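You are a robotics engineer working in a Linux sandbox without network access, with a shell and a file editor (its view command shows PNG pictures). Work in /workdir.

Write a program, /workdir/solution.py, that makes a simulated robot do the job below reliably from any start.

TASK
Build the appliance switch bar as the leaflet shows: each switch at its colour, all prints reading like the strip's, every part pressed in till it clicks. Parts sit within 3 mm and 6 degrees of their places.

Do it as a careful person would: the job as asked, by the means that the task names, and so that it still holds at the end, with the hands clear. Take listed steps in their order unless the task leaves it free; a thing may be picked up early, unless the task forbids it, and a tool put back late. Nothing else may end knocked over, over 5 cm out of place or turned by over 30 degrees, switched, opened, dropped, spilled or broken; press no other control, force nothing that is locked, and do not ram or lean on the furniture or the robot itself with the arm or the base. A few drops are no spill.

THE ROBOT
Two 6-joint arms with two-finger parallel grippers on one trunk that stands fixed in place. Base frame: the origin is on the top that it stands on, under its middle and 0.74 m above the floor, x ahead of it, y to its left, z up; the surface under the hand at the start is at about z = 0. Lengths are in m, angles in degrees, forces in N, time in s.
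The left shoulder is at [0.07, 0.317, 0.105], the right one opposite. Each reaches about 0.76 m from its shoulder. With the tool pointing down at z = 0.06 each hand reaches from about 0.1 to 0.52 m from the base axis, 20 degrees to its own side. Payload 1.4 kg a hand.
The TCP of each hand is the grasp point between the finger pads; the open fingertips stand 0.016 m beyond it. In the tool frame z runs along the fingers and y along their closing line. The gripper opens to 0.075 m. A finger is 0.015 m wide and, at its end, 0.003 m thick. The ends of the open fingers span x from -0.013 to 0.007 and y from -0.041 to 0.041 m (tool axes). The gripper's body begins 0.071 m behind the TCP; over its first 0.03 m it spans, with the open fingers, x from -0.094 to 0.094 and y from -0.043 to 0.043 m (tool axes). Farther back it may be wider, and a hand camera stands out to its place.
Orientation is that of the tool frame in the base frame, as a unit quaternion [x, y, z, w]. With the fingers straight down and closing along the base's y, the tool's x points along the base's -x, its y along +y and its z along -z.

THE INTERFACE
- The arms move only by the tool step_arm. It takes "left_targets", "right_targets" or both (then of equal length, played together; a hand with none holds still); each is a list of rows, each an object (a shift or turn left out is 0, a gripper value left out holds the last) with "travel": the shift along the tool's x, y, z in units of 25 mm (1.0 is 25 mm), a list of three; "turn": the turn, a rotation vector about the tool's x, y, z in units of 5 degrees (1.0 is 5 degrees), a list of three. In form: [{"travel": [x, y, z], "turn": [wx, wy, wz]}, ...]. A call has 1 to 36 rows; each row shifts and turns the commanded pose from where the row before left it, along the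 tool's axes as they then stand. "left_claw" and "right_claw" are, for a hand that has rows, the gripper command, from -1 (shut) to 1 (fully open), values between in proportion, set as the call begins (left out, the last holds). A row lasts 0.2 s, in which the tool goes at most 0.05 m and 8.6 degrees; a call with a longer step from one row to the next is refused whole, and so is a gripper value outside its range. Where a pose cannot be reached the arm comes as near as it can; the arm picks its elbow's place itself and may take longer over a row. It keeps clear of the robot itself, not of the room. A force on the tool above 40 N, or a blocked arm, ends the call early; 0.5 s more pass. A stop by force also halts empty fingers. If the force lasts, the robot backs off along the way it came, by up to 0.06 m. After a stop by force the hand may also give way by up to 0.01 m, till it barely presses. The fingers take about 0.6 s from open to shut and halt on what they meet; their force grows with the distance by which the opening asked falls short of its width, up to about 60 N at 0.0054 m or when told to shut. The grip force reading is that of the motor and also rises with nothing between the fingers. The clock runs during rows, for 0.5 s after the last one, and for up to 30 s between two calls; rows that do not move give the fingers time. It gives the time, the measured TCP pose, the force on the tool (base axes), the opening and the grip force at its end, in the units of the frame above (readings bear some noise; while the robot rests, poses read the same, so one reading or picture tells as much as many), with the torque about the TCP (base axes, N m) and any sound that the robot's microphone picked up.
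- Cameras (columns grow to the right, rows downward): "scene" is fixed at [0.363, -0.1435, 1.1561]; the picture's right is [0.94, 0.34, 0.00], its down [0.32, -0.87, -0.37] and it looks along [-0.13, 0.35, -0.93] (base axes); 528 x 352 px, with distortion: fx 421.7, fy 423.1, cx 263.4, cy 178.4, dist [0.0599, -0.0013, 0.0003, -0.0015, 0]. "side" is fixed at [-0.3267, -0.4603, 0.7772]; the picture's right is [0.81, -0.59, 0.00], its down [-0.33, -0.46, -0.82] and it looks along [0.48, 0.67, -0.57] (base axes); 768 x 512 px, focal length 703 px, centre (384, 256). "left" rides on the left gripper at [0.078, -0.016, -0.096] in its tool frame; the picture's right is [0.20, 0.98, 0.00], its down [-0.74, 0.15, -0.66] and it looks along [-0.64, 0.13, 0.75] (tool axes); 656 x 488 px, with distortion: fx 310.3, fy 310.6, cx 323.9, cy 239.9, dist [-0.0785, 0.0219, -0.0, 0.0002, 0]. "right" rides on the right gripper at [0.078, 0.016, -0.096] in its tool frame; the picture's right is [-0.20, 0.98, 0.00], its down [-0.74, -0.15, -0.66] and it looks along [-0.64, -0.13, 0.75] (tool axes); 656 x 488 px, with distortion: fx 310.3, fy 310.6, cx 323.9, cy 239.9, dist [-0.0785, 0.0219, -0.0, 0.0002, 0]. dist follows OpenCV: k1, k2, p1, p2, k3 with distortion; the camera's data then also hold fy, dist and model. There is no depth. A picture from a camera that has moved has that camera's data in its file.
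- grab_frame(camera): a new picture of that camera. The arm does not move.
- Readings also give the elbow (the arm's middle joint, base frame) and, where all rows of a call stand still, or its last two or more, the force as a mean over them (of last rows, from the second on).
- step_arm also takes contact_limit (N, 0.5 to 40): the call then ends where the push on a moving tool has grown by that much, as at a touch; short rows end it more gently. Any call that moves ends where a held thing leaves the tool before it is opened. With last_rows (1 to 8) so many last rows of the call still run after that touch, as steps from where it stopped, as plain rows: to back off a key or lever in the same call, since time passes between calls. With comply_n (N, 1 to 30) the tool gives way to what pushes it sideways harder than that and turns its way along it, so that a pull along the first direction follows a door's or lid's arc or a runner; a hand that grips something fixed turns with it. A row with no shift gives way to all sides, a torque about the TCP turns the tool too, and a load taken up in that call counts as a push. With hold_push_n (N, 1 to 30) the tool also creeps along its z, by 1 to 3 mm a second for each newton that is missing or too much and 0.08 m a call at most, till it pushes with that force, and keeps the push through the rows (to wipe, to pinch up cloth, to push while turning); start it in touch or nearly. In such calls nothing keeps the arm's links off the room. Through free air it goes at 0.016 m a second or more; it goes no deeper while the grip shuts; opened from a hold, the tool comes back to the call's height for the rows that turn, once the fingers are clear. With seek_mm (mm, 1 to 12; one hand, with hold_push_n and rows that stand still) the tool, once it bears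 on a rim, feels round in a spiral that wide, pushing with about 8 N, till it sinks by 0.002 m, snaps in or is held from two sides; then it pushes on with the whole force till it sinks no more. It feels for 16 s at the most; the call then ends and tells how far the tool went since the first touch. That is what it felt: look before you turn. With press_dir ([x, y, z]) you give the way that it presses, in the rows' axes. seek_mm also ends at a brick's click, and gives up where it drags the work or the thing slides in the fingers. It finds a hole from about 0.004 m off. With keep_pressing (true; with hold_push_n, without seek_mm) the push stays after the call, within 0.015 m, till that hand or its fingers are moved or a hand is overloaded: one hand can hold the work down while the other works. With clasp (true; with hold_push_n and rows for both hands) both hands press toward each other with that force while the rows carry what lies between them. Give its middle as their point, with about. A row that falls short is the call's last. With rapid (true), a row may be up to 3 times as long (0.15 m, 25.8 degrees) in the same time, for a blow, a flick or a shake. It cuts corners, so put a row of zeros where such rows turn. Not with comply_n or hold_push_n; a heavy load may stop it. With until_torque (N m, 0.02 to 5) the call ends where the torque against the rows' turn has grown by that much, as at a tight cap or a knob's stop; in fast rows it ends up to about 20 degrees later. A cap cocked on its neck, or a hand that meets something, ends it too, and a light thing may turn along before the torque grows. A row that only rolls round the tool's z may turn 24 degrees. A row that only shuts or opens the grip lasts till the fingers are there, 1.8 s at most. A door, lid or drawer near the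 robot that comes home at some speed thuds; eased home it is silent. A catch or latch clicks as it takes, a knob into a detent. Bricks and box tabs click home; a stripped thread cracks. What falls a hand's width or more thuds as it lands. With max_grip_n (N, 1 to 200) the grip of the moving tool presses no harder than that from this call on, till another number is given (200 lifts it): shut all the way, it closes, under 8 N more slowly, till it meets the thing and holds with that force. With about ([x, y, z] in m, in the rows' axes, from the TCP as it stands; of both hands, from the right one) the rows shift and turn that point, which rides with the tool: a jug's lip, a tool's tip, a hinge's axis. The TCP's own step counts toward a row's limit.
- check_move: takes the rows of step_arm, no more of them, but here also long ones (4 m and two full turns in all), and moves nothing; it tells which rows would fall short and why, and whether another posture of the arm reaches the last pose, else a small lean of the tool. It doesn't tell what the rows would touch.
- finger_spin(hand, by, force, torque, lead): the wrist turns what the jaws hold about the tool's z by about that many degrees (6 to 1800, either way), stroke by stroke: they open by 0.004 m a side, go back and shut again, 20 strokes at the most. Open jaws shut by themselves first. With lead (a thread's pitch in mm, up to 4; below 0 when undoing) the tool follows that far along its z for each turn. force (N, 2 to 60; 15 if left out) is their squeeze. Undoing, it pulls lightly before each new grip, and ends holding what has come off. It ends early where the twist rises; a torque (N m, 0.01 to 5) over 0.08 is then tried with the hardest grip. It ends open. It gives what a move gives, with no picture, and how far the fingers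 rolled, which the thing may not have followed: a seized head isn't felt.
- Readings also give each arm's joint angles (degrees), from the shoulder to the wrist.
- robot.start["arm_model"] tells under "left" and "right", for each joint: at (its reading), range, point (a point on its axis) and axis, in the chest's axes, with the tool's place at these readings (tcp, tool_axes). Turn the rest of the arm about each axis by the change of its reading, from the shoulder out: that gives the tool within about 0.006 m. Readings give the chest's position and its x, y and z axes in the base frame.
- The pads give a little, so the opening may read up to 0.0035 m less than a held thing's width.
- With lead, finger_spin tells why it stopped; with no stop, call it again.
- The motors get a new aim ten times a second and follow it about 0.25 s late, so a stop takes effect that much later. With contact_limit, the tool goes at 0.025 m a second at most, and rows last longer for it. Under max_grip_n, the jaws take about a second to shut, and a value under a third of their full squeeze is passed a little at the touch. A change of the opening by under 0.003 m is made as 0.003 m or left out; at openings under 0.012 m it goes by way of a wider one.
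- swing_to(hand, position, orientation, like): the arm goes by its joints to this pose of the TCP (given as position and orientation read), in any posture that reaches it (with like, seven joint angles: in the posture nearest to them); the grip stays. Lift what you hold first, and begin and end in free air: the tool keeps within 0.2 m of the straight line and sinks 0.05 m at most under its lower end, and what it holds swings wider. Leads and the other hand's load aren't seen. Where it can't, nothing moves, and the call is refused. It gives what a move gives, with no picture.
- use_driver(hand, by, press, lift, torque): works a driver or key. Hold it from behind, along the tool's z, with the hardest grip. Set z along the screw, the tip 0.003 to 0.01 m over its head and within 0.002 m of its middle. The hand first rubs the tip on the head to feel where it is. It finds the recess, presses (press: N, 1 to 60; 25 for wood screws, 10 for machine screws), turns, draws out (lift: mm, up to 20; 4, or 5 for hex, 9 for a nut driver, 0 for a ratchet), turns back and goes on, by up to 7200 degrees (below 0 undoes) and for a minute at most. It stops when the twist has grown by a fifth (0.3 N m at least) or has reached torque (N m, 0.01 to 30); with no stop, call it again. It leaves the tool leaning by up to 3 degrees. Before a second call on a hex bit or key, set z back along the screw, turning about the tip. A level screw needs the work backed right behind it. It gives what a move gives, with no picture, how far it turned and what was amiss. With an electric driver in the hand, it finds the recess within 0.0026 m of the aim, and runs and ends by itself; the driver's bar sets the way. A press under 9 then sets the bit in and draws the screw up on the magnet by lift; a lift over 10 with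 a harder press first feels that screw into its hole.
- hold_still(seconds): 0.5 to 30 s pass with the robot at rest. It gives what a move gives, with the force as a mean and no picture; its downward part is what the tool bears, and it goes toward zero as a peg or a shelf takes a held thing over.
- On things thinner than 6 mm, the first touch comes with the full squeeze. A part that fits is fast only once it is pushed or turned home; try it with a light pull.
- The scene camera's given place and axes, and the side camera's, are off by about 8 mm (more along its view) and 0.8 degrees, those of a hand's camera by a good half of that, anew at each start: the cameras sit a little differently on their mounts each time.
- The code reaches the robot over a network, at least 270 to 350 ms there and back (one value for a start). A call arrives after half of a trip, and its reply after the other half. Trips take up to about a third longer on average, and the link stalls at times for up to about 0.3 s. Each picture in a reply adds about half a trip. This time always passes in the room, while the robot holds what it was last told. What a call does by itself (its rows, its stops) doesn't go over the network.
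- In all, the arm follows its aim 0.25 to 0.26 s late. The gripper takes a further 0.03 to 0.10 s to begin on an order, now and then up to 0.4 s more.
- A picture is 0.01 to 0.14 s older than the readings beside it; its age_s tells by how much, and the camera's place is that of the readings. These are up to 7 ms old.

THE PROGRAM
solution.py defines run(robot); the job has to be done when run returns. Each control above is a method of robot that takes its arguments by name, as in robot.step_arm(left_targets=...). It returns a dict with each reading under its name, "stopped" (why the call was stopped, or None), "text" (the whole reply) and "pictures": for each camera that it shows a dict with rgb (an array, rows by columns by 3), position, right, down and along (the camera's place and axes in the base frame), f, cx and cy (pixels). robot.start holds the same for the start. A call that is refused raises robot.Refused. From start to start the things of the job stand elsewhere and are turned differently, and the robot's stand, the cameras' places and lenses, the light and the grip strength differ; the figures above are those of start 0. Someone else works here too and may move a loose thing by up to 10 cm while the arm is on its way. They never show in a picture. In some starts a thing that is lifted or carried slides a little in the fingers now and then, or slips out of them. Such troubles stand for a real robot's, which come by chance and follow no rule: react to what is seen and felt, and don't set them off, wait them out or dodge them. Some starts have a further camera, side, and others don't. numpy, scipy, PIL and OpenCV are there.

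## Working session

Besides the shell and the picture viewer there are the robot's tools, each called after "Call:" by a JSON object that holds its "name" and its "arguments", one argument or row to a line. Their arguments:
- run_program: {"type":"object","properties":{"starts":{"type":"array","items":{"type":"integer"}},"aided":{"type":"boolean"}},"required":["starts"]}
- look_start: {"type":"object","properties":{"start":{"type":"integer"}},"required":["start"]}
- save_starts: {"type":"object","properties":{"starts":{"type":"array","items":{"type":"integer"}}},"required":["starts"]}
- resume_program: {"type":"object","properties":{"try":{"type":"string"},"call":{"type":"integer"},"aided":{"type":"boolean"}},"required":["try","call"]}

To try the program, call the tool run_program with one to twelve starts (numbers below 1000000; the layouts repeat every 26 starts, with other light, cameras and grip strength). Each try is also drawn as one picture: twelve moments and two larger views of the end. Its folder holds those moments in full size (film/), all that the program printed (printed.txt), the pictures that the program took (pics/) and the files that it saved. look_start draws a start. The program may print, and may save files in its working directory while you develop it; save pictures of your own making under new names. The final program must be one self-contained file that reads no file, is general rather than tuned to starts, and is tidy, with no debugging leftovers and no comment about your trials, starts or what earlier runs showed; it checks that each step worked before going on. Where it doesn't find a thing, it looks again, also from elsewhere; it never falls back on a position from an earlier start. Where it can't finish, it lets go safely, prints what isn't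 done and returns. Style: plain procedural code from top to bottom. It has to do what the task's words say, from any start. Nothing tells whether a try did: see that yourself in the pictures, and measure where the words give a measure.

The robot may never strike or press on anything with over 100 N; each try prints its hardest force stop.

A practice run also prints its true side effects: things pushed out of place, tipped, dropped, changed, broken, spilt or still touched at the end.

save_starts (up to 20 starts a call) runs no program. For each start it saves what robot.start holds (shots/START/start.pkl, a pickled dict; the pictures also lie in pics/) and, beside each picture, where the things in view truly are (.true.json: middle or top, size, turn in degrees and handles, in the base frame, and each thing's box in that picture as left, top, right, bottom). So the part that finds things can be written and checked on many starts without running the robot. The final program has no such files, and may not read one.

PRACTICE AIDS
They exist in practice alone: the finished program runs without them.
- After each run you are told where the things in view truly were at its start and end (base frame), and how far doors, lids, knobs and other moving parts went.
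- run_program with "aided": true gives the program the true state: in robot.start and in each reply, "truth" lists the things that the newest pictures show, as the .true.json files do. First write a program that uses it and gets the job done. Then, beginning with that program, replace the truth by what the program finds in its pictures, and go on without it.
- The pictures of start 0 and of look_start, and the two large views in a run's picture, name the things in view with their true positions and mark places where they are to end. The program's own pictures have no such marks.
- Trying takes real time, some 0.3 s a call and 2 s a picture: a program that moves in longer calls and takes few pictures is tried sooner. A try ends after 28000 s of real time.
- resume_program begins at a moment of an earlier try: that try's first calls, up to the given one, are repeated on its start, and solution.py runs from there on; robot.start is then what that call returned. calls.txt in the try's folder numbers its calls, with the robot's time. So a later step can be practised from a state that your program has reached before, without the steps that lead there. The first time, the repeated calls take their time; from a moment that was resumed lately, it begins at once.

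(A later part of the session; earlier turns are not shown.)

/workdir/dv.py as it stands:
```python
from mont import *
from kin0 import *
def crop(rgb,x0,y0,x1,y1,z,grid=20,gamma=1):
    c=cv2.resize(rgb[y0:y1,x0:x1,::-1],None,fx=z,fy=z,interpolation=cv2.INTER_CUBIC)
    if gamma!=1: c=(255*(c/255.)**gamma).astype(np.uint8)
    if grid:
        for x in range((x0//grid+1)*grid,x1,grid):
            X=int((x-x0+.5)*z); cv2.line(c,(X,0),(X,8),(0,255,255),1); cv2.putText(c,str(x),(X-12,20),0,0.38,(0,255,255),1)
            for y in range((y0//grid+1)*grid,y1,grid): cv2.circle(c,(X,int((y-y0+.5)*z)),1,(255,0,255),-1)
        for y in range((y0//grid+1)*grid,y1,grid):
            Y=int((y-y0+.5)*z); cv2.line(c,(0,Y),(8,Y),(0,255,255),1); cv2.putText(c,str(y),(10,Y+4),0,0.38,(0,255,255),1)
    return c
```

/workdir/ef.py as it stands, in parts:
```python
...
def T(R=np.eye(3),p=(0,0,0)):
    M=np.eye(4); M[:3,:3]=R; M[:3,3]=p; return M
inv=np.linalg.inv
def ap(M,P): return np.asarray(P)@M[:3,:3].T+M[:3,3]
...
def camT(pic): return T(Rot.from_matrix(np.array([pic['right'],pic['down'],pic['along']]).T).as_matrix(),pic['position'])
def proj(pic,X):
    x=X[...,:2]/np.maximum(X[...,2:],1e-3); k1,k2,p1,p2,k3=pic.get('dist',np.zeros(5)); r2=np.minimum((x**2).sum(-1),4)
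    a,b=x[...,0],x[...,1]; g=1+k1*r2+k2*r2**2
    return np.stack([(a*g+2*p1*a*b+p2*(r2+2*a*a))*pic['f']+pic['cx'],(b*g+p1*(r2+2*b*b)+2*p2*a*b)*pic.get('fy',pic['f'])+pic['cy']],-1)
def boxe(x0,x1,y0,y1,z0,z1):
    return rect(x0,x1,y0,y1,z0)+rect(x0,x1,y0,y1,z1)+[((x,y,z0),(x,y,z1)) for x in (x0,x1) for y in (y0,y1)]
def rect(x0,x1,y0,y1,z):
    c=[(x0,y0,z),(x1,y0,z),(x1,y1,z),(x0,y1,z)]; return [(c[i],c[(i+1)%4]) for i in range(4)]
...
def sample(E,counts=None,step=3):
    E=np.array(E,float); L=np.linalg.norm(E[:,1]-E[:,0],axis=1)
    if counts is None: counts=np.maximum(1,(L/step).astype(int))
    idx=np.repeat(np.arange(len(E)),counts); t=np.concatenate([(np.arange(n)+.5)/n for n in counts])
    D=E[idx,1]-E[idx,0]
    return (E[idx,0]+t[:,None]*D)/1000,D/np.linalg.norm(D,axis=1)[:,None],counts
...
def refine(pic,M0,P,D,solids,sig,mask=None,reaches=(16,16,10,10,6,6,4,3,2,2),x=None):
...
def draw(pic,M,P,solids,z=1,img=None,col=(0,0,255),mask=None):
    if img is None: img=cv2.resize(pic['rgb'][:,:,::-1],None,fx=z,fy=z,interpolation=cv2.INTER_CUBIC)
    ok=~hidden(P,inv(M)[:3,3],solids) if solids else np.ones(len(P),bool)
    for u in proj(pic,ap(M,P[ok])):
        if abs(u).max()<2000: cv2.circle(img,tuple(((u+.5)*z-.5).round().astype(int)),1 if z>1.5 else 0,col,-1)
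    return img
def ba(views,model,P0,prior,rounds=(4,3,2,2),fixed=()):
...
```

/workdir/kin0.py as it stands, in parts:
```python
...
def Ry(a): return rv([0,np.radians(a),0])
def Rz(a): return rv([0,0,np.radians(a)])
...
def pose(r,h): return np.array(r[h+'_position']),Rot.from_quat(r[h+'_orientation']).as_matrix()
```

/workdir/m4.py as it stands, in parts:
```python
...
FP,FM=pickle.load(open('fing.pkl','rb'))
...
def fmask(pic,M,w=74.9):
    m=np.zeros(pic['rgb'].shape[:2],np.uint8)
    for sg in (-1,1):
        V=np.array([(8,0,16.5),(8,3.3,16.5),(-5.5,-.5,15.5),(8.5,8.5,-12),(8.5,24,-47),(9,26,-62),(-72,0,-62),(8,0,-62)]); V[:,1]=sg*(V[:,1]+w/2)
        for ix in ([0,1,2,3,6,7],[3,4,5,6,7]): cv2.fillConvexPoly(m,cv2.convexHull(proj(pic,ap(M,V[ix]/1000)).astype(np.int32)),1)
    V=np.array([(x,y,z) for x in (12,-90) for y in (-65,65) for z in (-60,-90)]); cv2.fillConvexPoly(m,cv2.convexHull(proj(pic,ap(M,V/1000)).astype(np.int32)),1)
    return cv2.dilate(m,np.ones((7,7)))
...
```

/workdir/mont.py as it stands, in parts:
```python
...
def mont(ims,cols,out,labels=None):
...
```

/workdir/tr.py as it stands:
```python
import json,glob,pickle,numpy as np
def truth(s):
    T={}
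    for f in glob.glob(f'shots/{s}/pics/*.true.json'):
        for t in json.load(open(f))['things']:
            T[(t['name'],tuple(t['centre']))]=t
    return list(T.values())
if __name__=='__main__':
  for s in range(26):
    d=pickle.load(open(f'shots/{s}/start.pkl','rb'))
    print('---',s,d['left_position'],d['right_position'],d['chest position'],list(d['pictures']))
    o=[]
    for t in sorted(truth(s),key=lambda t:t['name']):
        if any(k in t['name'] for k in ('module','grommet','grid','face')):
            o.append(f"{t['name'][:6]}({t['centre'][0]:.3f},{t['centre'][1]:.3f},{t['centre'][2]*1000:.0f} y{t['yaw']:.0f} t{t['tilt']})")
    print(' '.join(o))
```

View /workdir/start0/pics/000_side.png

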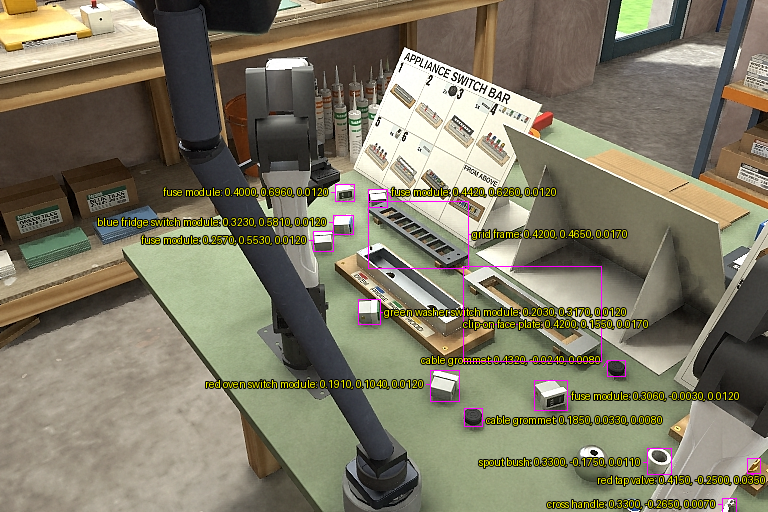

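```bash
cd /workdir; cat e4.py; cat m5.py m6.py; cat shots/0/pics/000_side.true.json | python3 -c "
import json,sys
d=json.load(sys.stdin)
print(d.keys())
for t in d['things']: print(t)
"
```

```text
def run(robot):
    log=[]; L={}; arm=Arm(robot.start,'left')
    truth={(t['name'],tuple(t['centre'])):t for t in robot.start['truth']} if isinstance(robot.start['truth'],list) else print(robot.start['truth'])
    truth=list(truth.values())
    def swing(p,R,tag):
        try: r=robot.swing_to(hand='left',position=list(map(float,p)),orientation=list(map(float,Rot.from_matrix(R).as_quat())))
        except robot.Refused as e: return False
        if r['stopped']: print(tag,r['stopped'])
        L['r']=r
        return True
    def pic(tag,t=None):
        time.sleep(0.2)
        g=robot.grab_frame(camera='left')
        log.append((tag,{k:v for k,v in L['r'].items() if k!='text'},g,t))
    robot.step_arm(left_targets=[{'travel':[0,0,-1]}]*1)
    swing([0.12,0.55,0.12],Rz(75)@DOWN,'f')
    for c in (1,0.5,0,-0.5,-0.85):
        L['r']=robot.step_arm(left_targets=[{}]*3,left_claw=c); pic('fing')
    L['r']=robot.step_arm(left_targets=[{}]*3,left_claw=1)
    for y in (0.22,0.31,0.40):
        for yaw,tilt in ((0,15),(0,-10),(85,10),(-85,10),(85,35),(-85,35)):
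            if swing([0.28,y,0.10],Rz(yaw)@Ry(tilt)@DOWN,f'{y} {yaw} {tilt}'): pic('box')
    for p,yaw,tilt in (([0.41,0.46,0.07],0,0),([0.41,0.5,0.07],85,10),([0.38,0.2,0.08],0,-10),([0.38,0.12,0.08],0,-10),([0.38,0.15,0.08],-85,10),([0.3,0.05,0.08],45,0),([0.2,0.1,0.08],20,0),([0.2,0.5,0.08],-20,0),([0.35,0.6,0.08],-45,0)):
        if swing(p,Rz(yaw)@Ry(tilt)@DOWN,'x'): pic('box2')
    things=[t for t in truth if 'module' in t['name'] or 'grommet' in t['name']]
    things.sort(key=lambda t:-np.arctan2(t['centre'][1]-0.3,t['centre'][0]-0.06))
    for t in things:
        c=np.array(t['centre']); az=np.degrees(np.arctan2(c[1]-0.3,c[0]-0.06))
        if np.hypot(c[0]-0.06,c[1]-0.3)<0.17 or (c[0]>0.39 and c[1]<0.35): continue
        for d,tilt in ((-85,0),(0,-10),(85,0)):
            if 'grommet' in t['name'] and d>0: continue
            if swing(c+[0,0,0.065],Rz(az+d)@Ry(tilt)@DOWN,t['name']): pic('mod',t)
    pickle.dump((robot.start,log),open('log.pkl','wb'))
from ef import *
np.set_printoptions(suppress=True,linewidth=200)
out=pickle.load(open('cal.pkl','rb'))
for s in (1,2,20,24):
    print(s)
    for q,qq,qt,Tr,Tt in out[s]:
        w=np.degrees(Rot.from_matrix(Tt[:3,:3]@Tr[:3,:3].T).as_rotvec()); dp=(Tt[:3,3]-Tr[:3,3])*1000
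        if abs(dp).max()>15: continue
        A=Rz(-q[0])
        print(q.round(0),'base',w.round(1),dp.round(1),'arm',(w@A).round(1),(dp@A).round(1),'tool',(w@Tr[:3,:3]).round(1))
from ef import *
ims=[];lab=[]
for s in (1,2,20,24):
    st,log=pickle.load(open(f'runs/006_start{s}/log.pkl','rb'))
    for k,(tag,r,g,t) in enumerate(log):
        if tag!='mod' or r['stopped']: continue
        pic=g['pictures']['left']; u=proj(pic,ap(inv(camT(pic)),np.array(t['centre']))).astype(int)
        im=cv2.copyMakeBorder(pic['rgb'][:,:,::-1],100,100,100,100,0)[u[1]+35:u[1]+165,u[0]+35:u[0]+165]
        ims.append(cv2.resize(im,(240,240),interpolation=cv2.INTER_CUBIC)); lab.append(f"{s}:{k} {t['name'][:4]} {t['yaw']:.0f}")
mont(ims[:64],8,'v/a.png',lab); print(len(ims))
dict_keys(['time_s', 'things'])
{'name': 'cable grommet', 'centre': [0.185, 0.033, 0.008], 'size': [0.026, 0.026, 0.015], 'yaw': 79.0, 'tilt': 0, 'foot_top_z': [0.0, 0.015], 'box': [464, 408, 482, 426]}
{'name': 'cable grommet', 'centre': [0.432, -0.024, 0.008], 'size': [0.026, 0.026, 0.015], 'yaw': 90.0, 'tilt': 0, 'foot_top_z': [0.0, 0.015], 'box': [607, 360, 625, 376]}
{'name': 'grid frame', 'centre': [0.42, 0.465, 0.017], 'size': [0.258, 0.054, 0.009], 'yaw': -90.0, 'tilt': 0, 'foot_top_z': [0.012, 0.021], 'box': [368, 201, 468, 268]}
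{'name': 'red oven switch module', 'centre': [0.191, 0.104, 0.012], 'size': [0.025, 0.038, 0.036], 'yaw': -147.0, 'tilt': 85, 'foot_top_z': [-0.002, 0.026], 'box': [430, 370, 459, 401]}
{'name': 'blue fridge switch module', 'centre': [0.323, 0.581, 0.012], 'size': [0.025, 0.038, 0.036], 'yaw': 138.0, 'tilt': 85, 'foot_top_z': [-0.002, 0.026], 'box': [333, 215, 353, 234]}
{'name': 'green washer switch module', 'centre': [0.203, 0.317, 0.012], 'size': [0.025, 0.038, 0.036], 'yaw': 142.0, 'tilt': 85, 'foot_top_z': [-0.002, 0.026], 'box': [358, 299, 380, 324]}
{'name': 'yellow hood switch module', 'centre': [0.181, 0.491, 0.012], 'size': [0.025, 0.038, 0.036], 'yaw': 23.0, 'tilt': 85, 'foot_top_z': [-0.002, 0.026]}
{'name': 'fuse module', 'centre': [0.257, 0.553, 0.012], 'size': [0.025, 0.038, 0.034], 'yaw': -120.0, 'tilt': 85, 'foot_top_z': [-0.002, 0.026], 'box': [313, 231, 333, 251]}
{'name': 'fuse module', 'centre': [0.4, 0.696, 0.012], 'size': [0.025, 0.038, 0.034], 'yaw': 71.0, 'tilt': 85, 'foot_top_z': [-0.002, 0.026], 'box': [335, 184, 354, 201]}
{'name': 'fuse module', 'centre': [0.306, -0.003, 0.012], 'size': [0.025, 0.038, 0.034], 'yaw': 74.0, 'tilt': 85, 'foot_top_z': [-0.002, 0.026], 'box': [534, 380, 567, 410]}
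{'name': 'fuse module', 'centre': [0.442, 0.626, 0.012], 'size': [0.025, 0.038, 0.034], 'yaw': -115.0, 'tilt': 85, 'foot_top_z': [-0.002, 0.026], 'box': [368, 189, 387, 207]}
{'name': 'clip-on face plate', 'centre': [0.42, 0.155, 0.017], 'size': [0.268, 0.058, 0.009], 'yaw': -90.0, 'tilt': 0, 'foot_top_z': [0.012, 0.021], 'box': [463, 266, 601, 361]}
{'name': 'red tap valve', 'centre': [0.415, -0.25, 0.035], 'size': [0.025, 0.025, 0.07], 'yaw': -90.0, 'tilt': 0, 'foot_top_z': [0.0, 0.071], 'box': [747, 458, 760, 473]}
{'name': 'cross handle', 'centre': [0.33, -0.265, 0.007], 'size': [0.056, 0.056, 0.014], 'yaw': -100.0, 'tilt': 0, 'foot_top_z': [0.0, 0.015], 'box': [722, 498, 736, 512]}
{'name': 'blue tap valve', 'centre': [0.415, -0.18, 0.035], 'size': [0.025, 0.025, 0.07], 'yaw': -90.0, 'tilt': 0, 'foot_top_z': [0.0, 0.071]}
{'name': 'spout bush', 'centre': [0.33, -0.175, 0.011], 'size': [0.029, 0.029, 0.022], 'yaw': -90.0, 'tilt': 0, 'foot_top_z': [0.0, 0.022], 'box': [647, 448, 671, 474]}
```

```bash
cd /workdir; export OMP_NUM_THREADS=1; cat > m7.py <<'E'
from ef import *
ims=[];lab=[]
for s in (1,2,20,24):
    st,log=pickle.load(open(f'runs/006_start{s}/log.pkl','rb'))
    for k,l in enumerate(log):
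        if l[0]=='mod':
            pic=l[2]['pictures']['left']; t=l[3]
            u=proj(pic,ap(inv(camT(pic)),np.array(t['centre'])))
            x,y=np.clip(u,[70,70],[586,418]).astype(int)
            ims.append(cv2.resize(pic['rgb'][y-70:y+70,x-70:x+70,::-1],None,fx=1.4,fy=1.4,interpolation=cv2.INTER_CUBIC)); lab.append(f"{s}.{k}")
print(len(ims)); mont(ims,10,'v/a.png',lab)
E
python3 m7.py
```

```text
88
```

View /workdir/v/a.png

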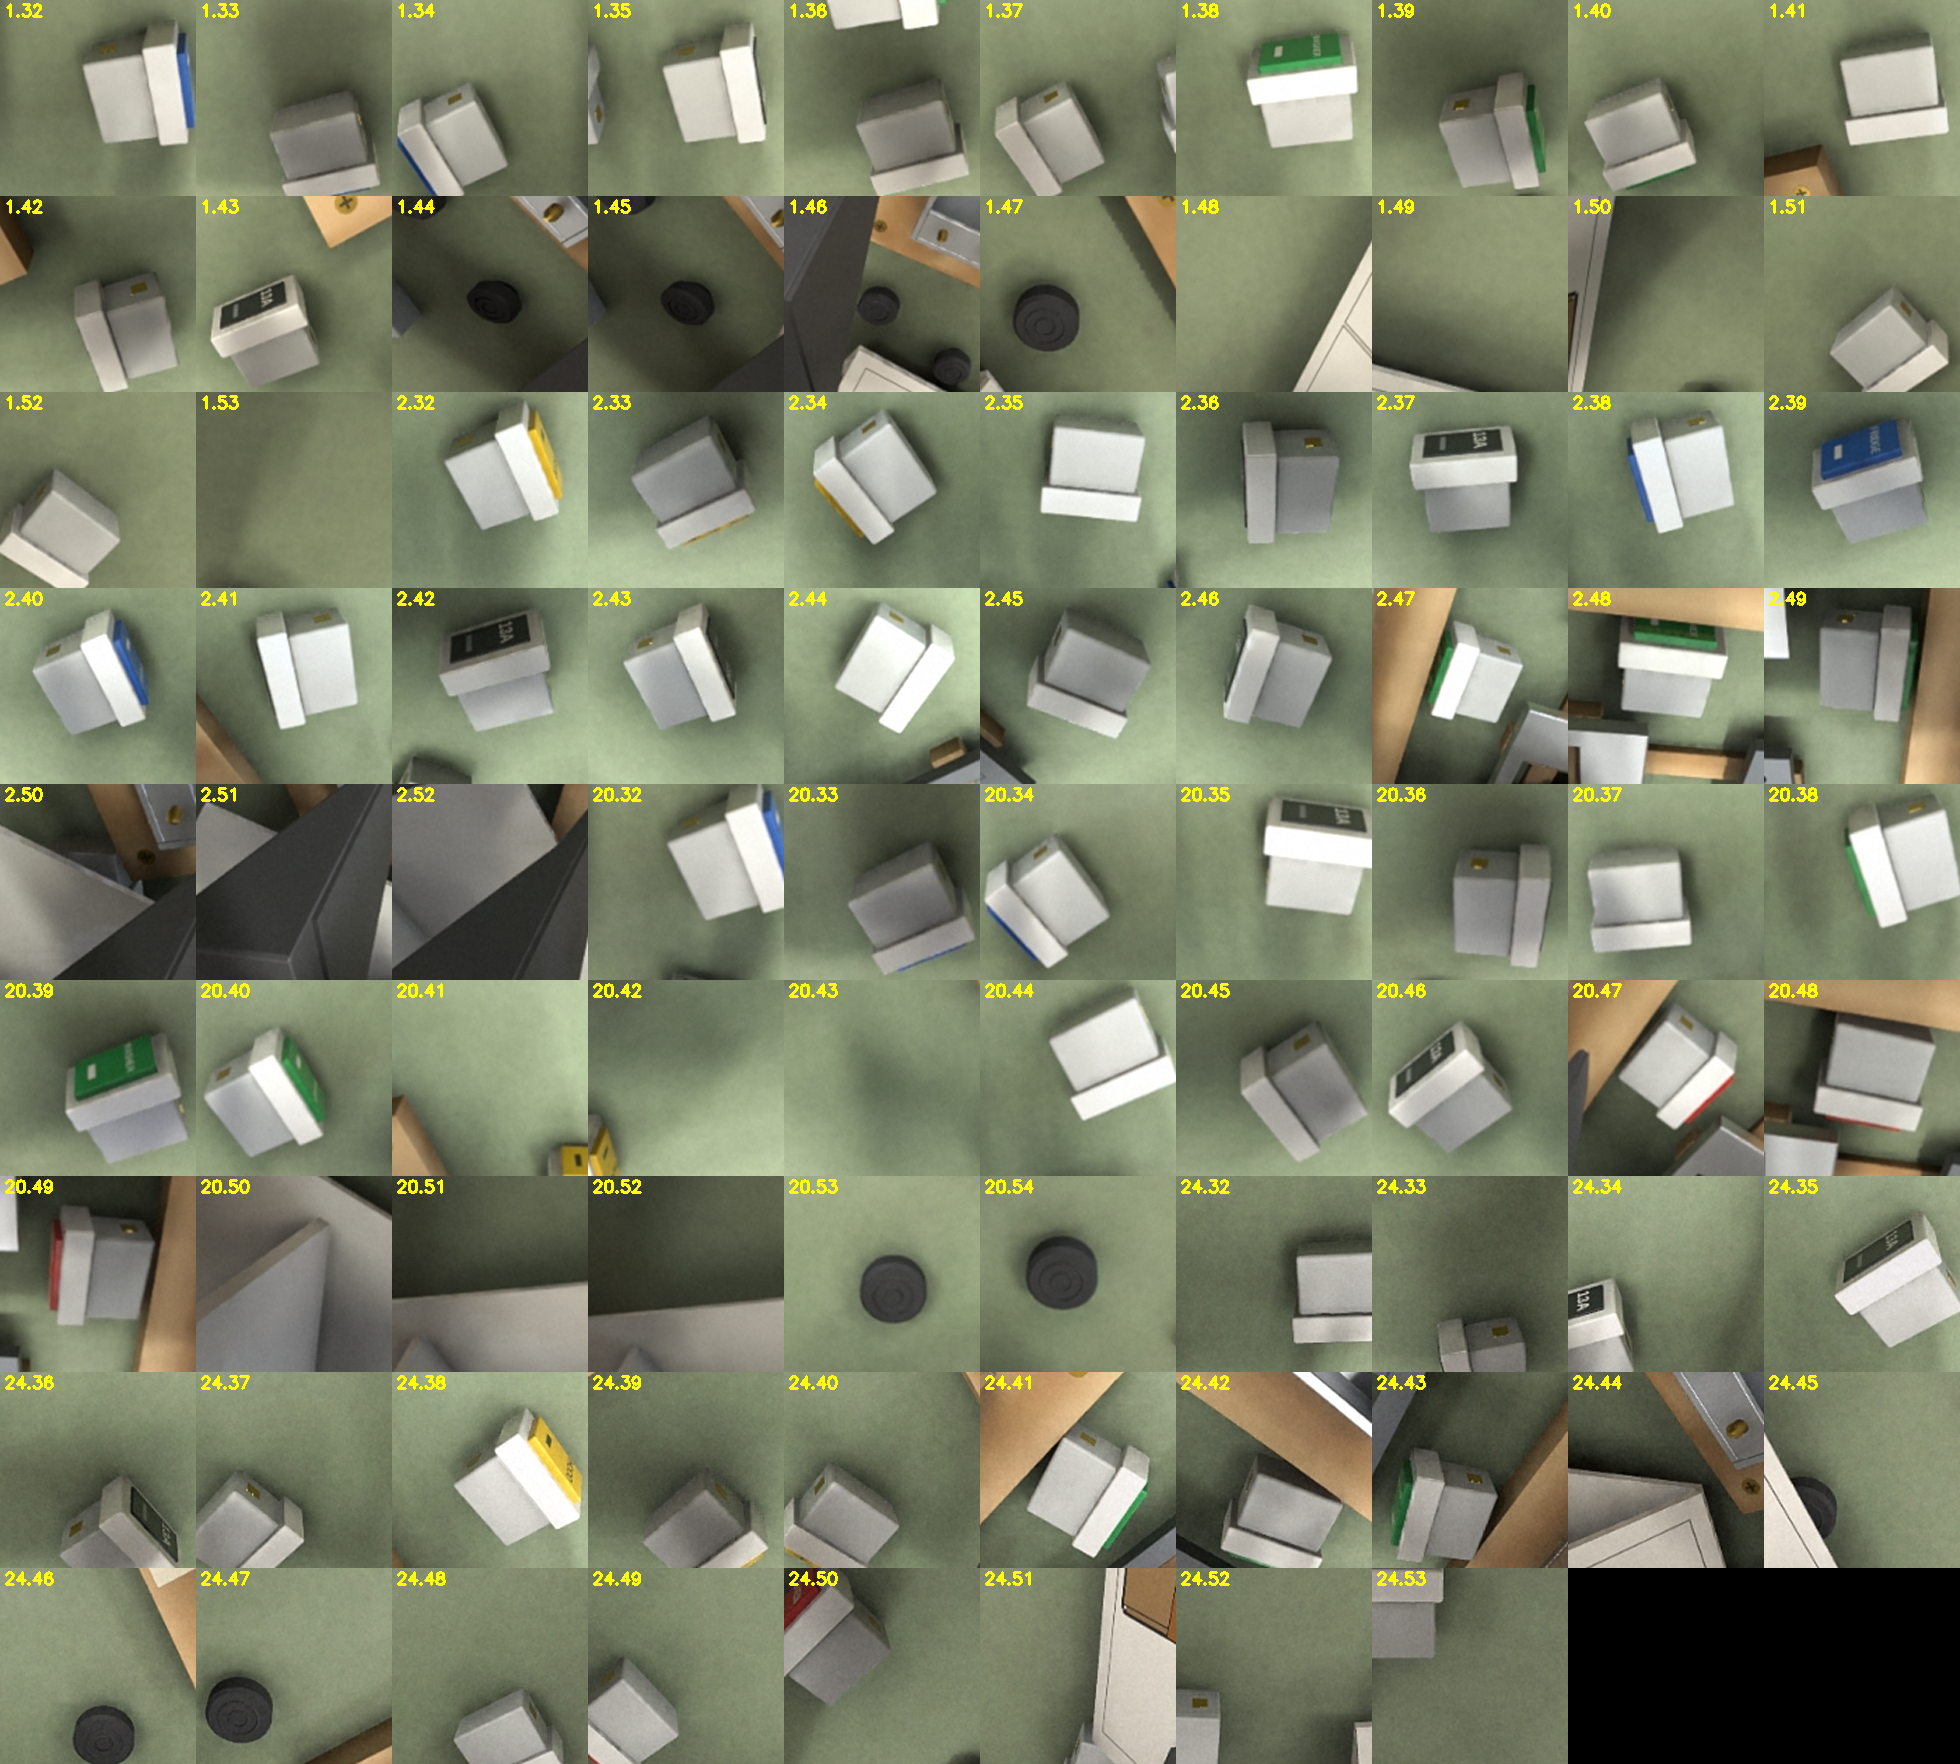

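```bash
cd /workdir; export OMP_NUM_THREADS=1; cat > m8.py <<'E'
from ef import *
from m4 import fmask,FM
import cv2
P0=dict(fx=12.5,fy=19,ft=9,bx=10.5,by=16.5,bz=24,rx=9,ry=14,rz=3,kx=9,ky=14,kz=0.6)
def model(g,arg):
    B=[(-g.fx,g.fx,-g.fy,g.fy,0,g.ft),(-g.bx,g.bx,-g.by,g.by,-g.bz,0)]
    E=boxe(*B[0])+rect(-g.bx,g.bx,-g.by,g.by,-g.bz)+boxe(*B[1])[8:]
    if arg: b=(-g.rx,g.rx,-g.ry,g.ry,g.ft,g.ft+g.rz)
    else: b=(-g.kx,g.kx,-g.ky,g.ky,g.ft,g.ft+g.kz)
    E+=boxe(*b)[4:] if arg else boxe(*b)[4:8]
    return E,B+[b]
views=[]; rng=np.random.default_rng(0)
for gi,s in enumerate((1,2,20,24)):
    st,log=pickle.load(open(f'runs/006_start{s}/log.pkl','rb'))
    for k,l in enumerate(log):
        if l[0]!='mod' or 'module' not in l[3]['name'] or l[1]['stopped']: continue
        pic=l[2]['pictures']['left']; t=l[3]; arg='fuse' not in t['name']
        E,S=model(NS(**P0),arg); P,D,_=sample(E,step=2)
        C=FM[gi+1]@inv(T(*pose(l[1],'left')[::-1])); best=(None,0); mask=fmask(pic,FM[gi+1])
        for sg in (1,-1):
          W=T(Rz(t['yaw'])@Ry(85*sg),t['centre'])@T(p=(0,0,.006))
          for j in range(12):
            M,sc=refine(pic,C@T(p=rng.normal(size=3)*[.006,.006,.003])@W,P,D,S,[10]*3+[4]*3,mask,reaches=(16,10,10,6,4,3,2,2))
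            if sc>best[1]: best=(M,sc,sg)
        print(s,k,np.round(best[1:],2),end='; ')
        if best[1]>0.5: views.append(dict(pic=pic,M=best[0],mask=mask,arg=arg,sig=[5,5,5,9,9,9],M0=best[0]))
p=ba(views,model,P0,{},fixed=('fy',))
pickle.dump((p,views),open('modfit.pkl','wb'))
ims=[]
for v in views[:24]:
    E,S=model(NS(**p),v['arg']); P,D,_=sample(E,step=2); im=draw(v['pic'],v['M'],P,S,3); u=(proj(v['pic'],ap(v['M'],np.array([0,0,-.006])))*3).astype(int)
    ims.append(im[u[1]-150:u[1]+150,u[0]-150:u[0]+150])
mont(ims,6,'v/a.png')
E
time python3 m8.py
```

```text
1 32 [0.32 1.  ]; 1 33 [ 0.47 -1.  ]; 1 34 [0.33 1.  ]; 1 35 [ 0.48 -1.  ]; 1 36 [ 0.36 -1.  ]; 1 37 [ 0.71 -1.  ]; 1 38 [ 0.65 -1.  ]; 1 39 [0.37 1.  ]; 1 40 [ 0.6 -1. ]; 1 41 [ 0.58 -1.  ]; 1 42 [0.46 1.  ]; 1 43 [ 0.25 -1.  ]; 1 48 [ 0.07 -1.  ]; 1 49 [0.05 1.  ]; 1 50 [ 0.09 -1.  ]; 1 51 [0.21 1.  ]; 1 52 [ 0.32 -1.  ]; 1 53 [0]; 2 32 [ 0.63 -1.  ]; 2 33 [ 0.56 -1.  ]; 2 34 [ 0.76 -1.  ]; 2 35 [ 0.67 -1.  ]; 2 36 [ 0.58 -1.  ]; 2 37 [ 0.65 -1.  ]; 2 38 [ 0.62 -1.  ]; 2 39 [ 0.63 -1.  ]; 2 40 [0.44 1.  ]; 2 41 [ 0.67 -1.  ]; 2 42 [ 0.63 -1.  ]; 2 43 [ 0.5 -1. ]; 2 44 [ 0.68 -1.  ]; 2 45 [ 0.6 -1. ]; 2 46 [ 0.55 -1.  ]; 2 47 [ 0.71 -1.  ]; 2 48 [ 0.57 -1.  ]; 2 49 [ 0.67 -1.  ]; 20 32 [ 0.49 -1.  ]; 20 33 [ 0.43 -1.  ]; 20 34 [ 0.4 -1. ]; 20 35 [ 0.57 -1.  ]; 20 36 [ 0.3 -1. ]; 20 37 [ 0.38 -1.  ]; 20 38 [ 0.48 -1.  ]; 20 39 [ 0.55 -1.  ]; 20 40 [ 0.28 -1.  ]; 20 41 [ 0.06 -1.  ]; 20 42 [0.06 1.  ]; 20 43 [0]; 20 44 [ 0.54 -1.  ]; 20 45 [ 0.64 -1.  ]; 20 46 [ 0.57 -1.  ]; 20 48 [ 0.49 -1.  ]; 20 49 [ 0.65 -1.  ]; 24 32 [0.23 1.  ]; 24 33 [ 0.21 -1.  ]; 24 34 [0.17 1.  ]; 24 35 [ 0.27 -1.  ]; 24 36 [ 0.18 -1.  ]; 24 37 [ 0.3 -1. ]; 24 38 [0.37 1.  ]; 24 39 [0.26 1.  ]; 24 40 [0.33 1.  ]; 24 41 [ 0.68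 -1.  ]; 24 42 [ 0.64 -1.  ]; 24 43 [ 0.53 -1.  ]; 24 48 [0.17 1.  ]; 24 49 [ 0.17 -1.  ]; 24 50 [0.33 1.  ]; 24 51 [0.16 1.  ]; 24 52 [ 0.18 -1.  ]; 24 53 [0.21 1.  ]; reach 4 med 0.215
reach 3 med 0.171
reach 2 med 0.151
reach 2 med 0.147
{'fx': 12.4, 'fy': 19.0, 'ft': 10.3, 'bx': 10.17, 'by': 16.43, 'bz': 22.19, 'rx': 9.66, 'ry': 14.39, 'rz': 3.02, 'kx': 8.68, 'ky': 14.59, 'kz': 0.25}
real	0m40.648s
user	0m39.849s
sys	0m0.876s
```

```bash
cd /workdir; export OMP_NUM_THREADS=1; python3 -c "
from ef import *
import pprint
d=pickle.load(open('shots/0/start.pkl','rb')); pprint.pprint(d['arm_model'],width=200,compact=True); print(d['text'][:1500])
ims=[];lab=[]
for s in range(26):
    d=pickle.load(open(f'shots/{s}/start.pkl','rb'))
    if 'side' in d['pictures']: ims.append(cv2.resize(d['pictures']['side']['rgb'][:,:,::-1],None,fx=.62,fy=.62,interpolation=cv2.INTER_AREA)); lab.append(s)
mont(ims,4,'v/b.png',lab)
"
```

```text
{'left': {'at': [-58.72, 1.67, 0.0, 102.39, 75.51, 90.23, -58.7],
          'axis': [[0.0, 0.0, -1.0], [-0.8547, 0.5192, 0.0], [0.0, 0.0, 0.0], [-0.8547, 0.5192, 0.0], [-0.8547, 0.5192, 0.0], [0.5192, 0.8546, 0.0076], [-0.0006, -0.0085, 1.0]],
          'point': [[0.06, 0.3, -0.0409], [0.0704, 0.3171, 0.0], [0.0704, 0.3171, 0.0], [0.0744, 0.3237, 0.2639], [0.2054, 0.5392, 0.2626], [0.2261, 0.5735, 0.1889], [0.2057, 0.54, 0.1533]],
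          'range': [[-148.0, 173.0], [-88.0, 118.0], [0.0, 0.0], [2.0, 175.0], [-88.0, 88.0], [2.0, 178.0], [-118.0, 118.0]],
          'slides': [False, False, False, False, False, False, False],
          'tcp': [0.1617, 0.5411, 0.0223],
          'tool_axes': [[-1.0, -0.0003, -0.0006], [-0.0003, 1.0, 0.0085], [0.0006, 0.0085, -1.0]]},
 'right': {'at': [0.47, 25.51, 0.0, 73.59, 81.93, 89.58, 0.47],
           'axis': [[0.0, 0.0, 1.0], [-0.0081, 1.0, 0.0], [0.0, 0.0, 0.0], [-0.0081, 1.0, 0.0], [-0.0081, 1.0, 0.0], [-0.9998, -0.0081, 0.0178], [-0.0179, 0.0072, -0.9998]],
           'point': [[0.06, -0.3, -0.0409], [0.08, -0.2998, 0.0], [0.08, -0.2998, 0.0], [0.1937, -0.2989, 0.2383], [0.4451, -0.2968, 0.2588], [0.4832, -0.2966, 0.1841], [0.4431, -0.2966, 0.1496]],
           'range': [[-148.0, 173.0], [-88.0, 118.0], [0.0, 0.0], [2.0, 175.0], [-88.0, 88.0], [2.0, 178.0], [-118.0, 118.0]],
           'slides': [False, False, False, False, False, False, False],
           'tcp': [0.3968, -0.2957, 0.0194],
           'tool_axes': [[-0.9998, 0.0, 0.0179], [0.0002, 1.0, 0.0072], [-0.0179, 0.0072, -0.9998]]}}
time: 0.0
left_position: [0.1617, 0.5412, 0.1272]
left_orientation: [0.0, 1.0, 0.004, 0.0]
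left_contact_force: [0.4, 0.5, 0.1]
left_ft_torque: [-0.01, -0.03, 0.01]
left_gripper_width: 0.0749
left_grasp_force: 0.1
left_joint angles: [-58.7, 1.7, 0.0, 102.4, 75.5, 90.2, -58.7]
left_elbow: [0.074, 0.3239, 0.369]
right_position: [0.3968, -0.2958, 0.1246]
right_orientation: [0.0, 1.0, 0.003, -0.009]
right_contact_force: [-0.2, -0.6, 0.4]
right_ft_torque: [-0.01, 0.02, -0.01]
right_gripper_width: 0.0749
right_grasp_force: 0.1
right_joint angles: [0.5, 25.5, 0.0, 73.6, 81.9, 89.6, 0.5]
right_elbow: [0.1939, -0.299, 0.3431]
chest position: [0.0001, -0.0, 0.1049]
chest axes: [[1.0, 0.0, 0.0], [0.0, 1.0, 0.0], [0.0, 0.0, 1.0]]
```

View /workdir/v/a.png

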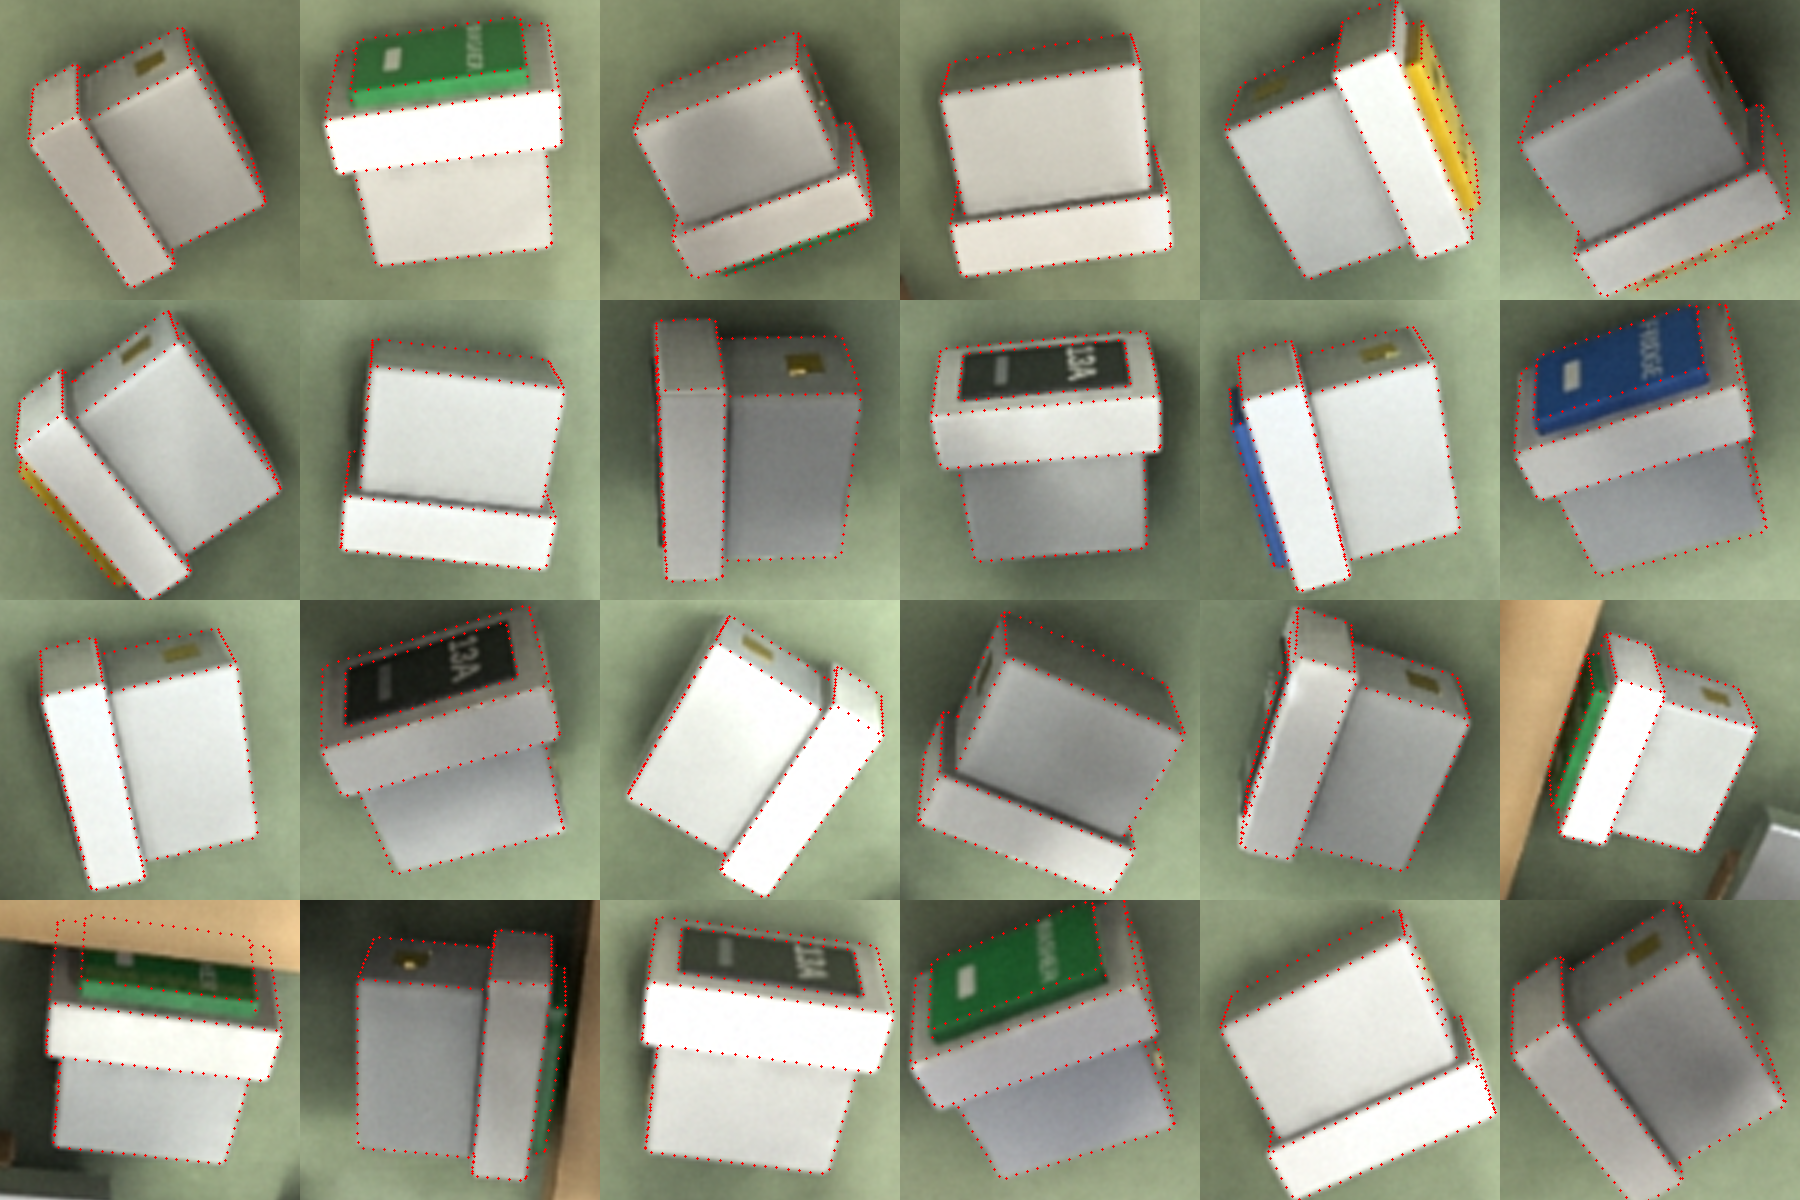

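View /workdir/v/b.png

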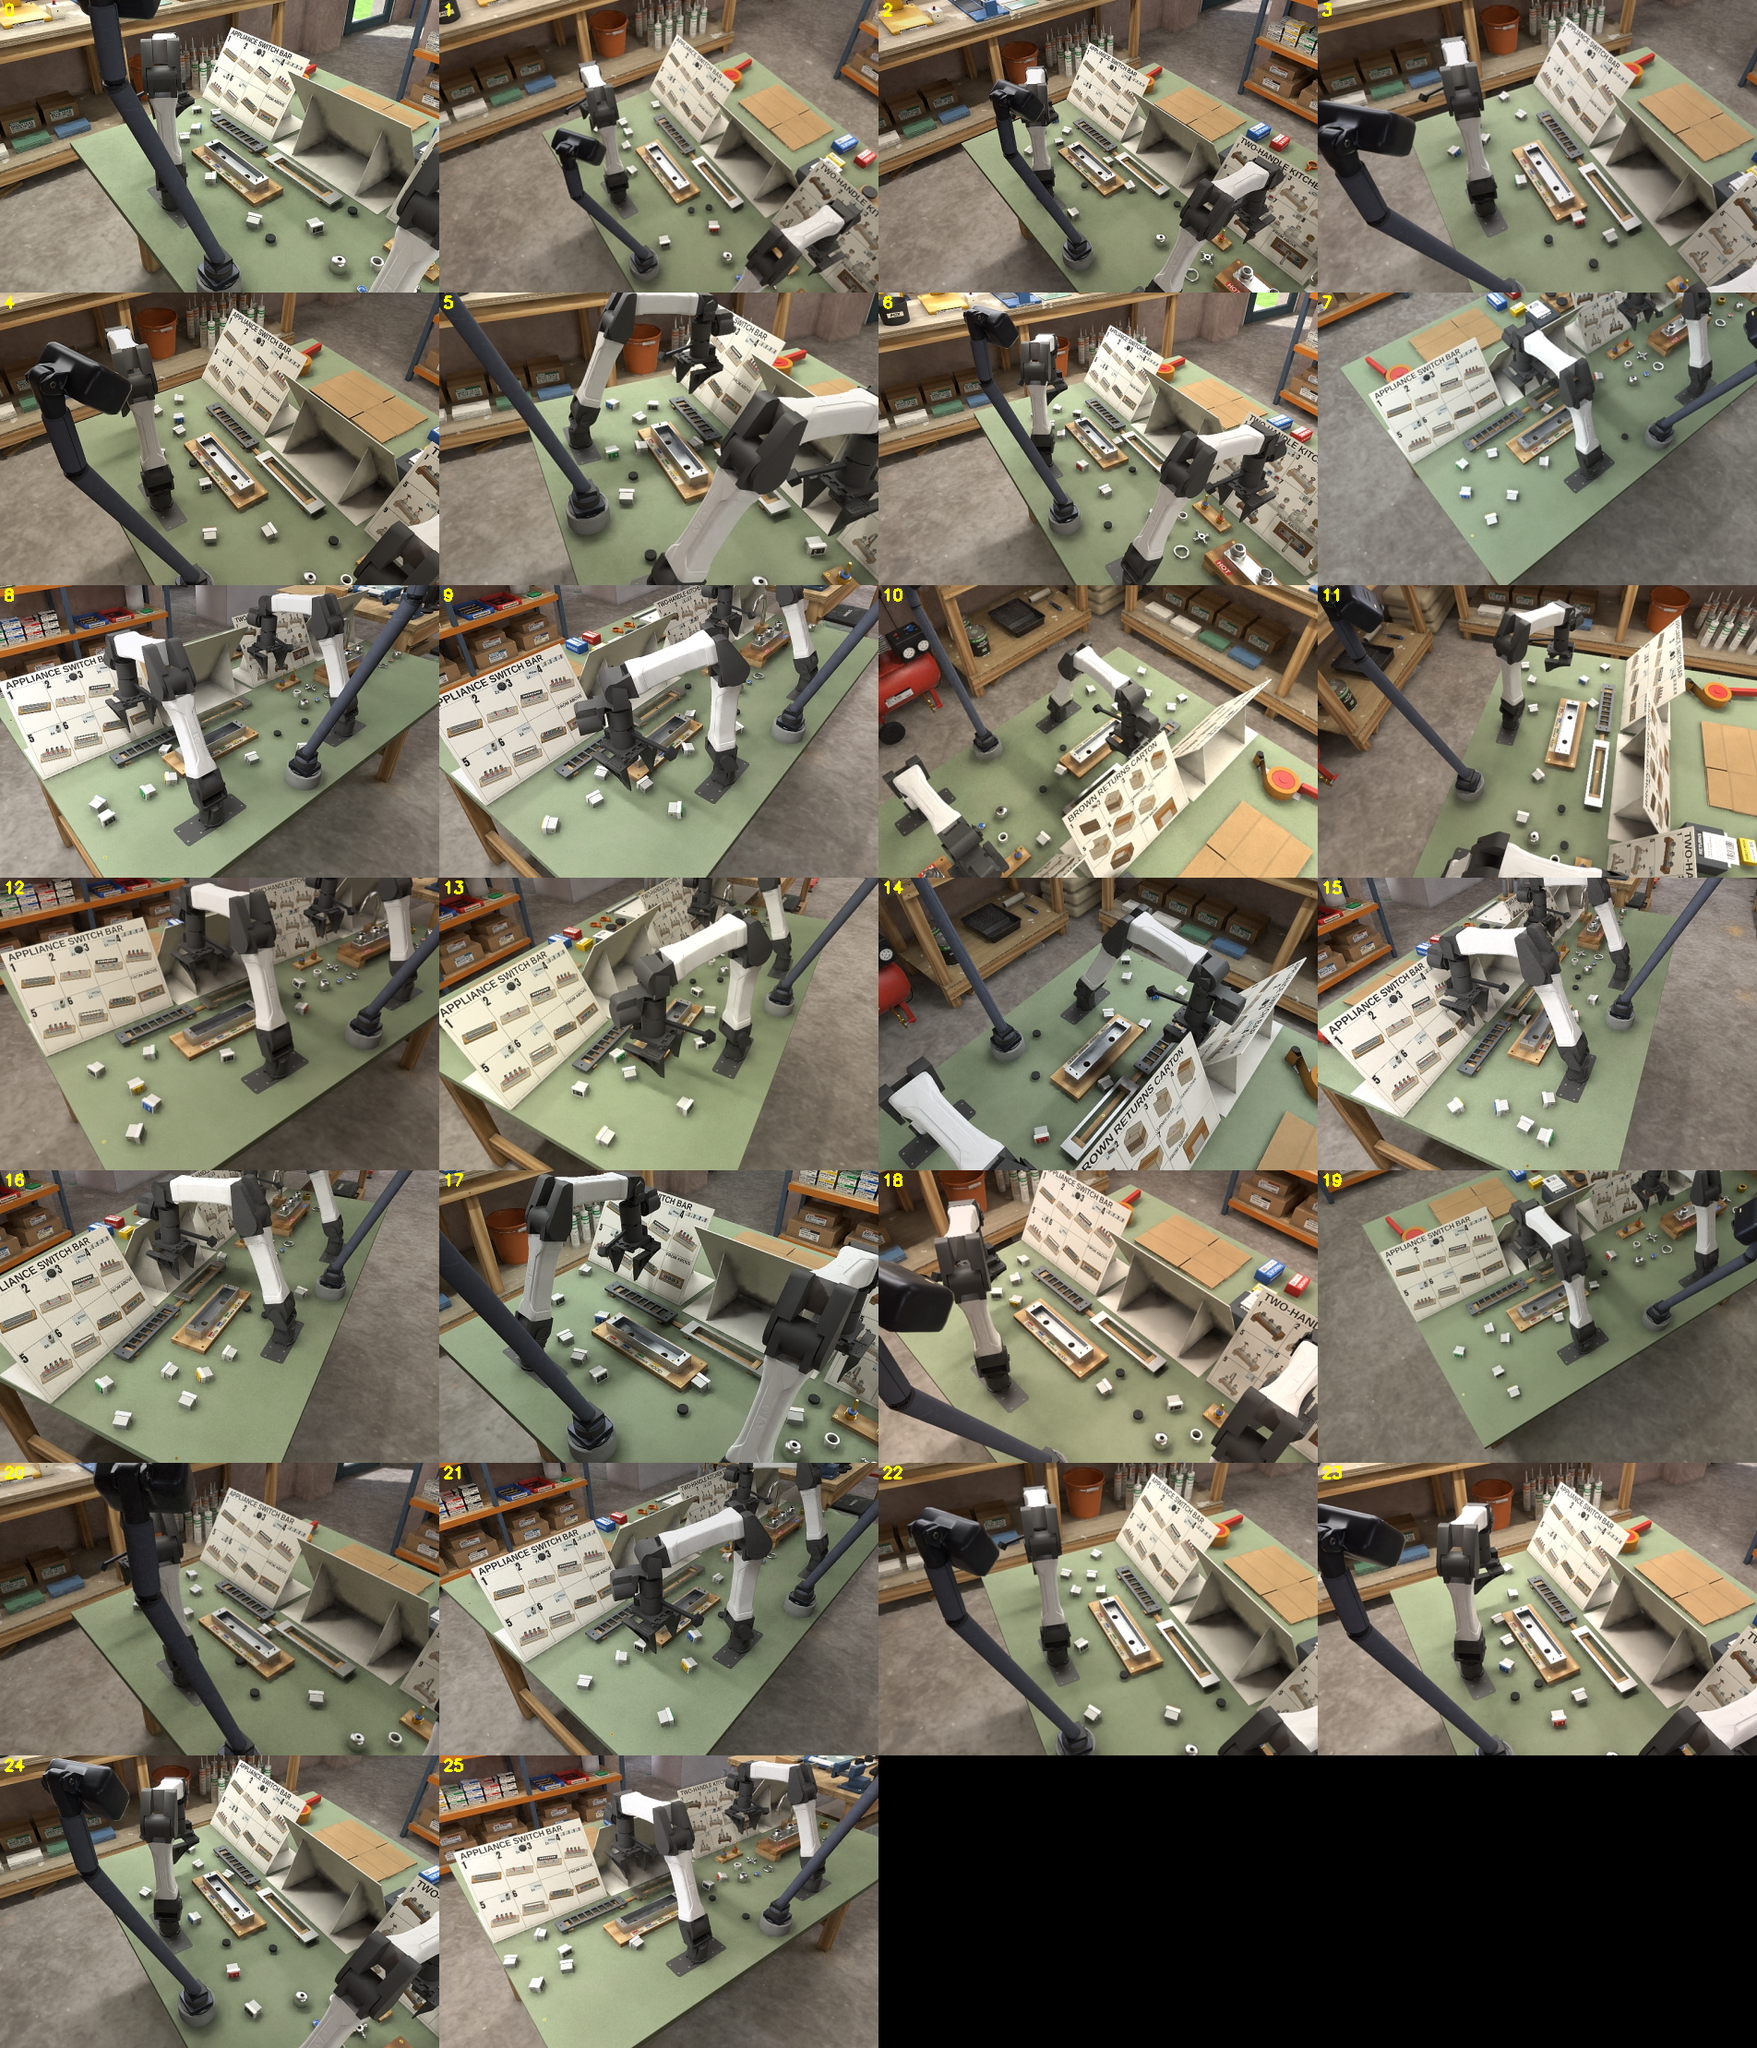

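```bash
cd /workdir; export OMP_NUM_THREADS=1; cat > m9.py <<'E'
from ef import *
from tr import truth
def barT(s):
    sh={5:(0,-.2),8:(0,-.2),17:(0,-.2),14:(-.05,-.15),15:(-.05,-.15)}.get(s,(0,0))
    return T(Rz(-90),(0.285+sh[0],0.31+sh[1],0))
if __name__=='__main__':
  ims=[]
  for s in (11,10,18,16):
    d=pickle.load(open(f'shots/{s}/start.pkl','rb')); ims.append(crop(d['pictures']['side']['rgb'],0,0,768,512,1.25,grid=50))
  mont(ims,2,'v/a.png')
E
python3 m9.py
```

```text
(no output)
```

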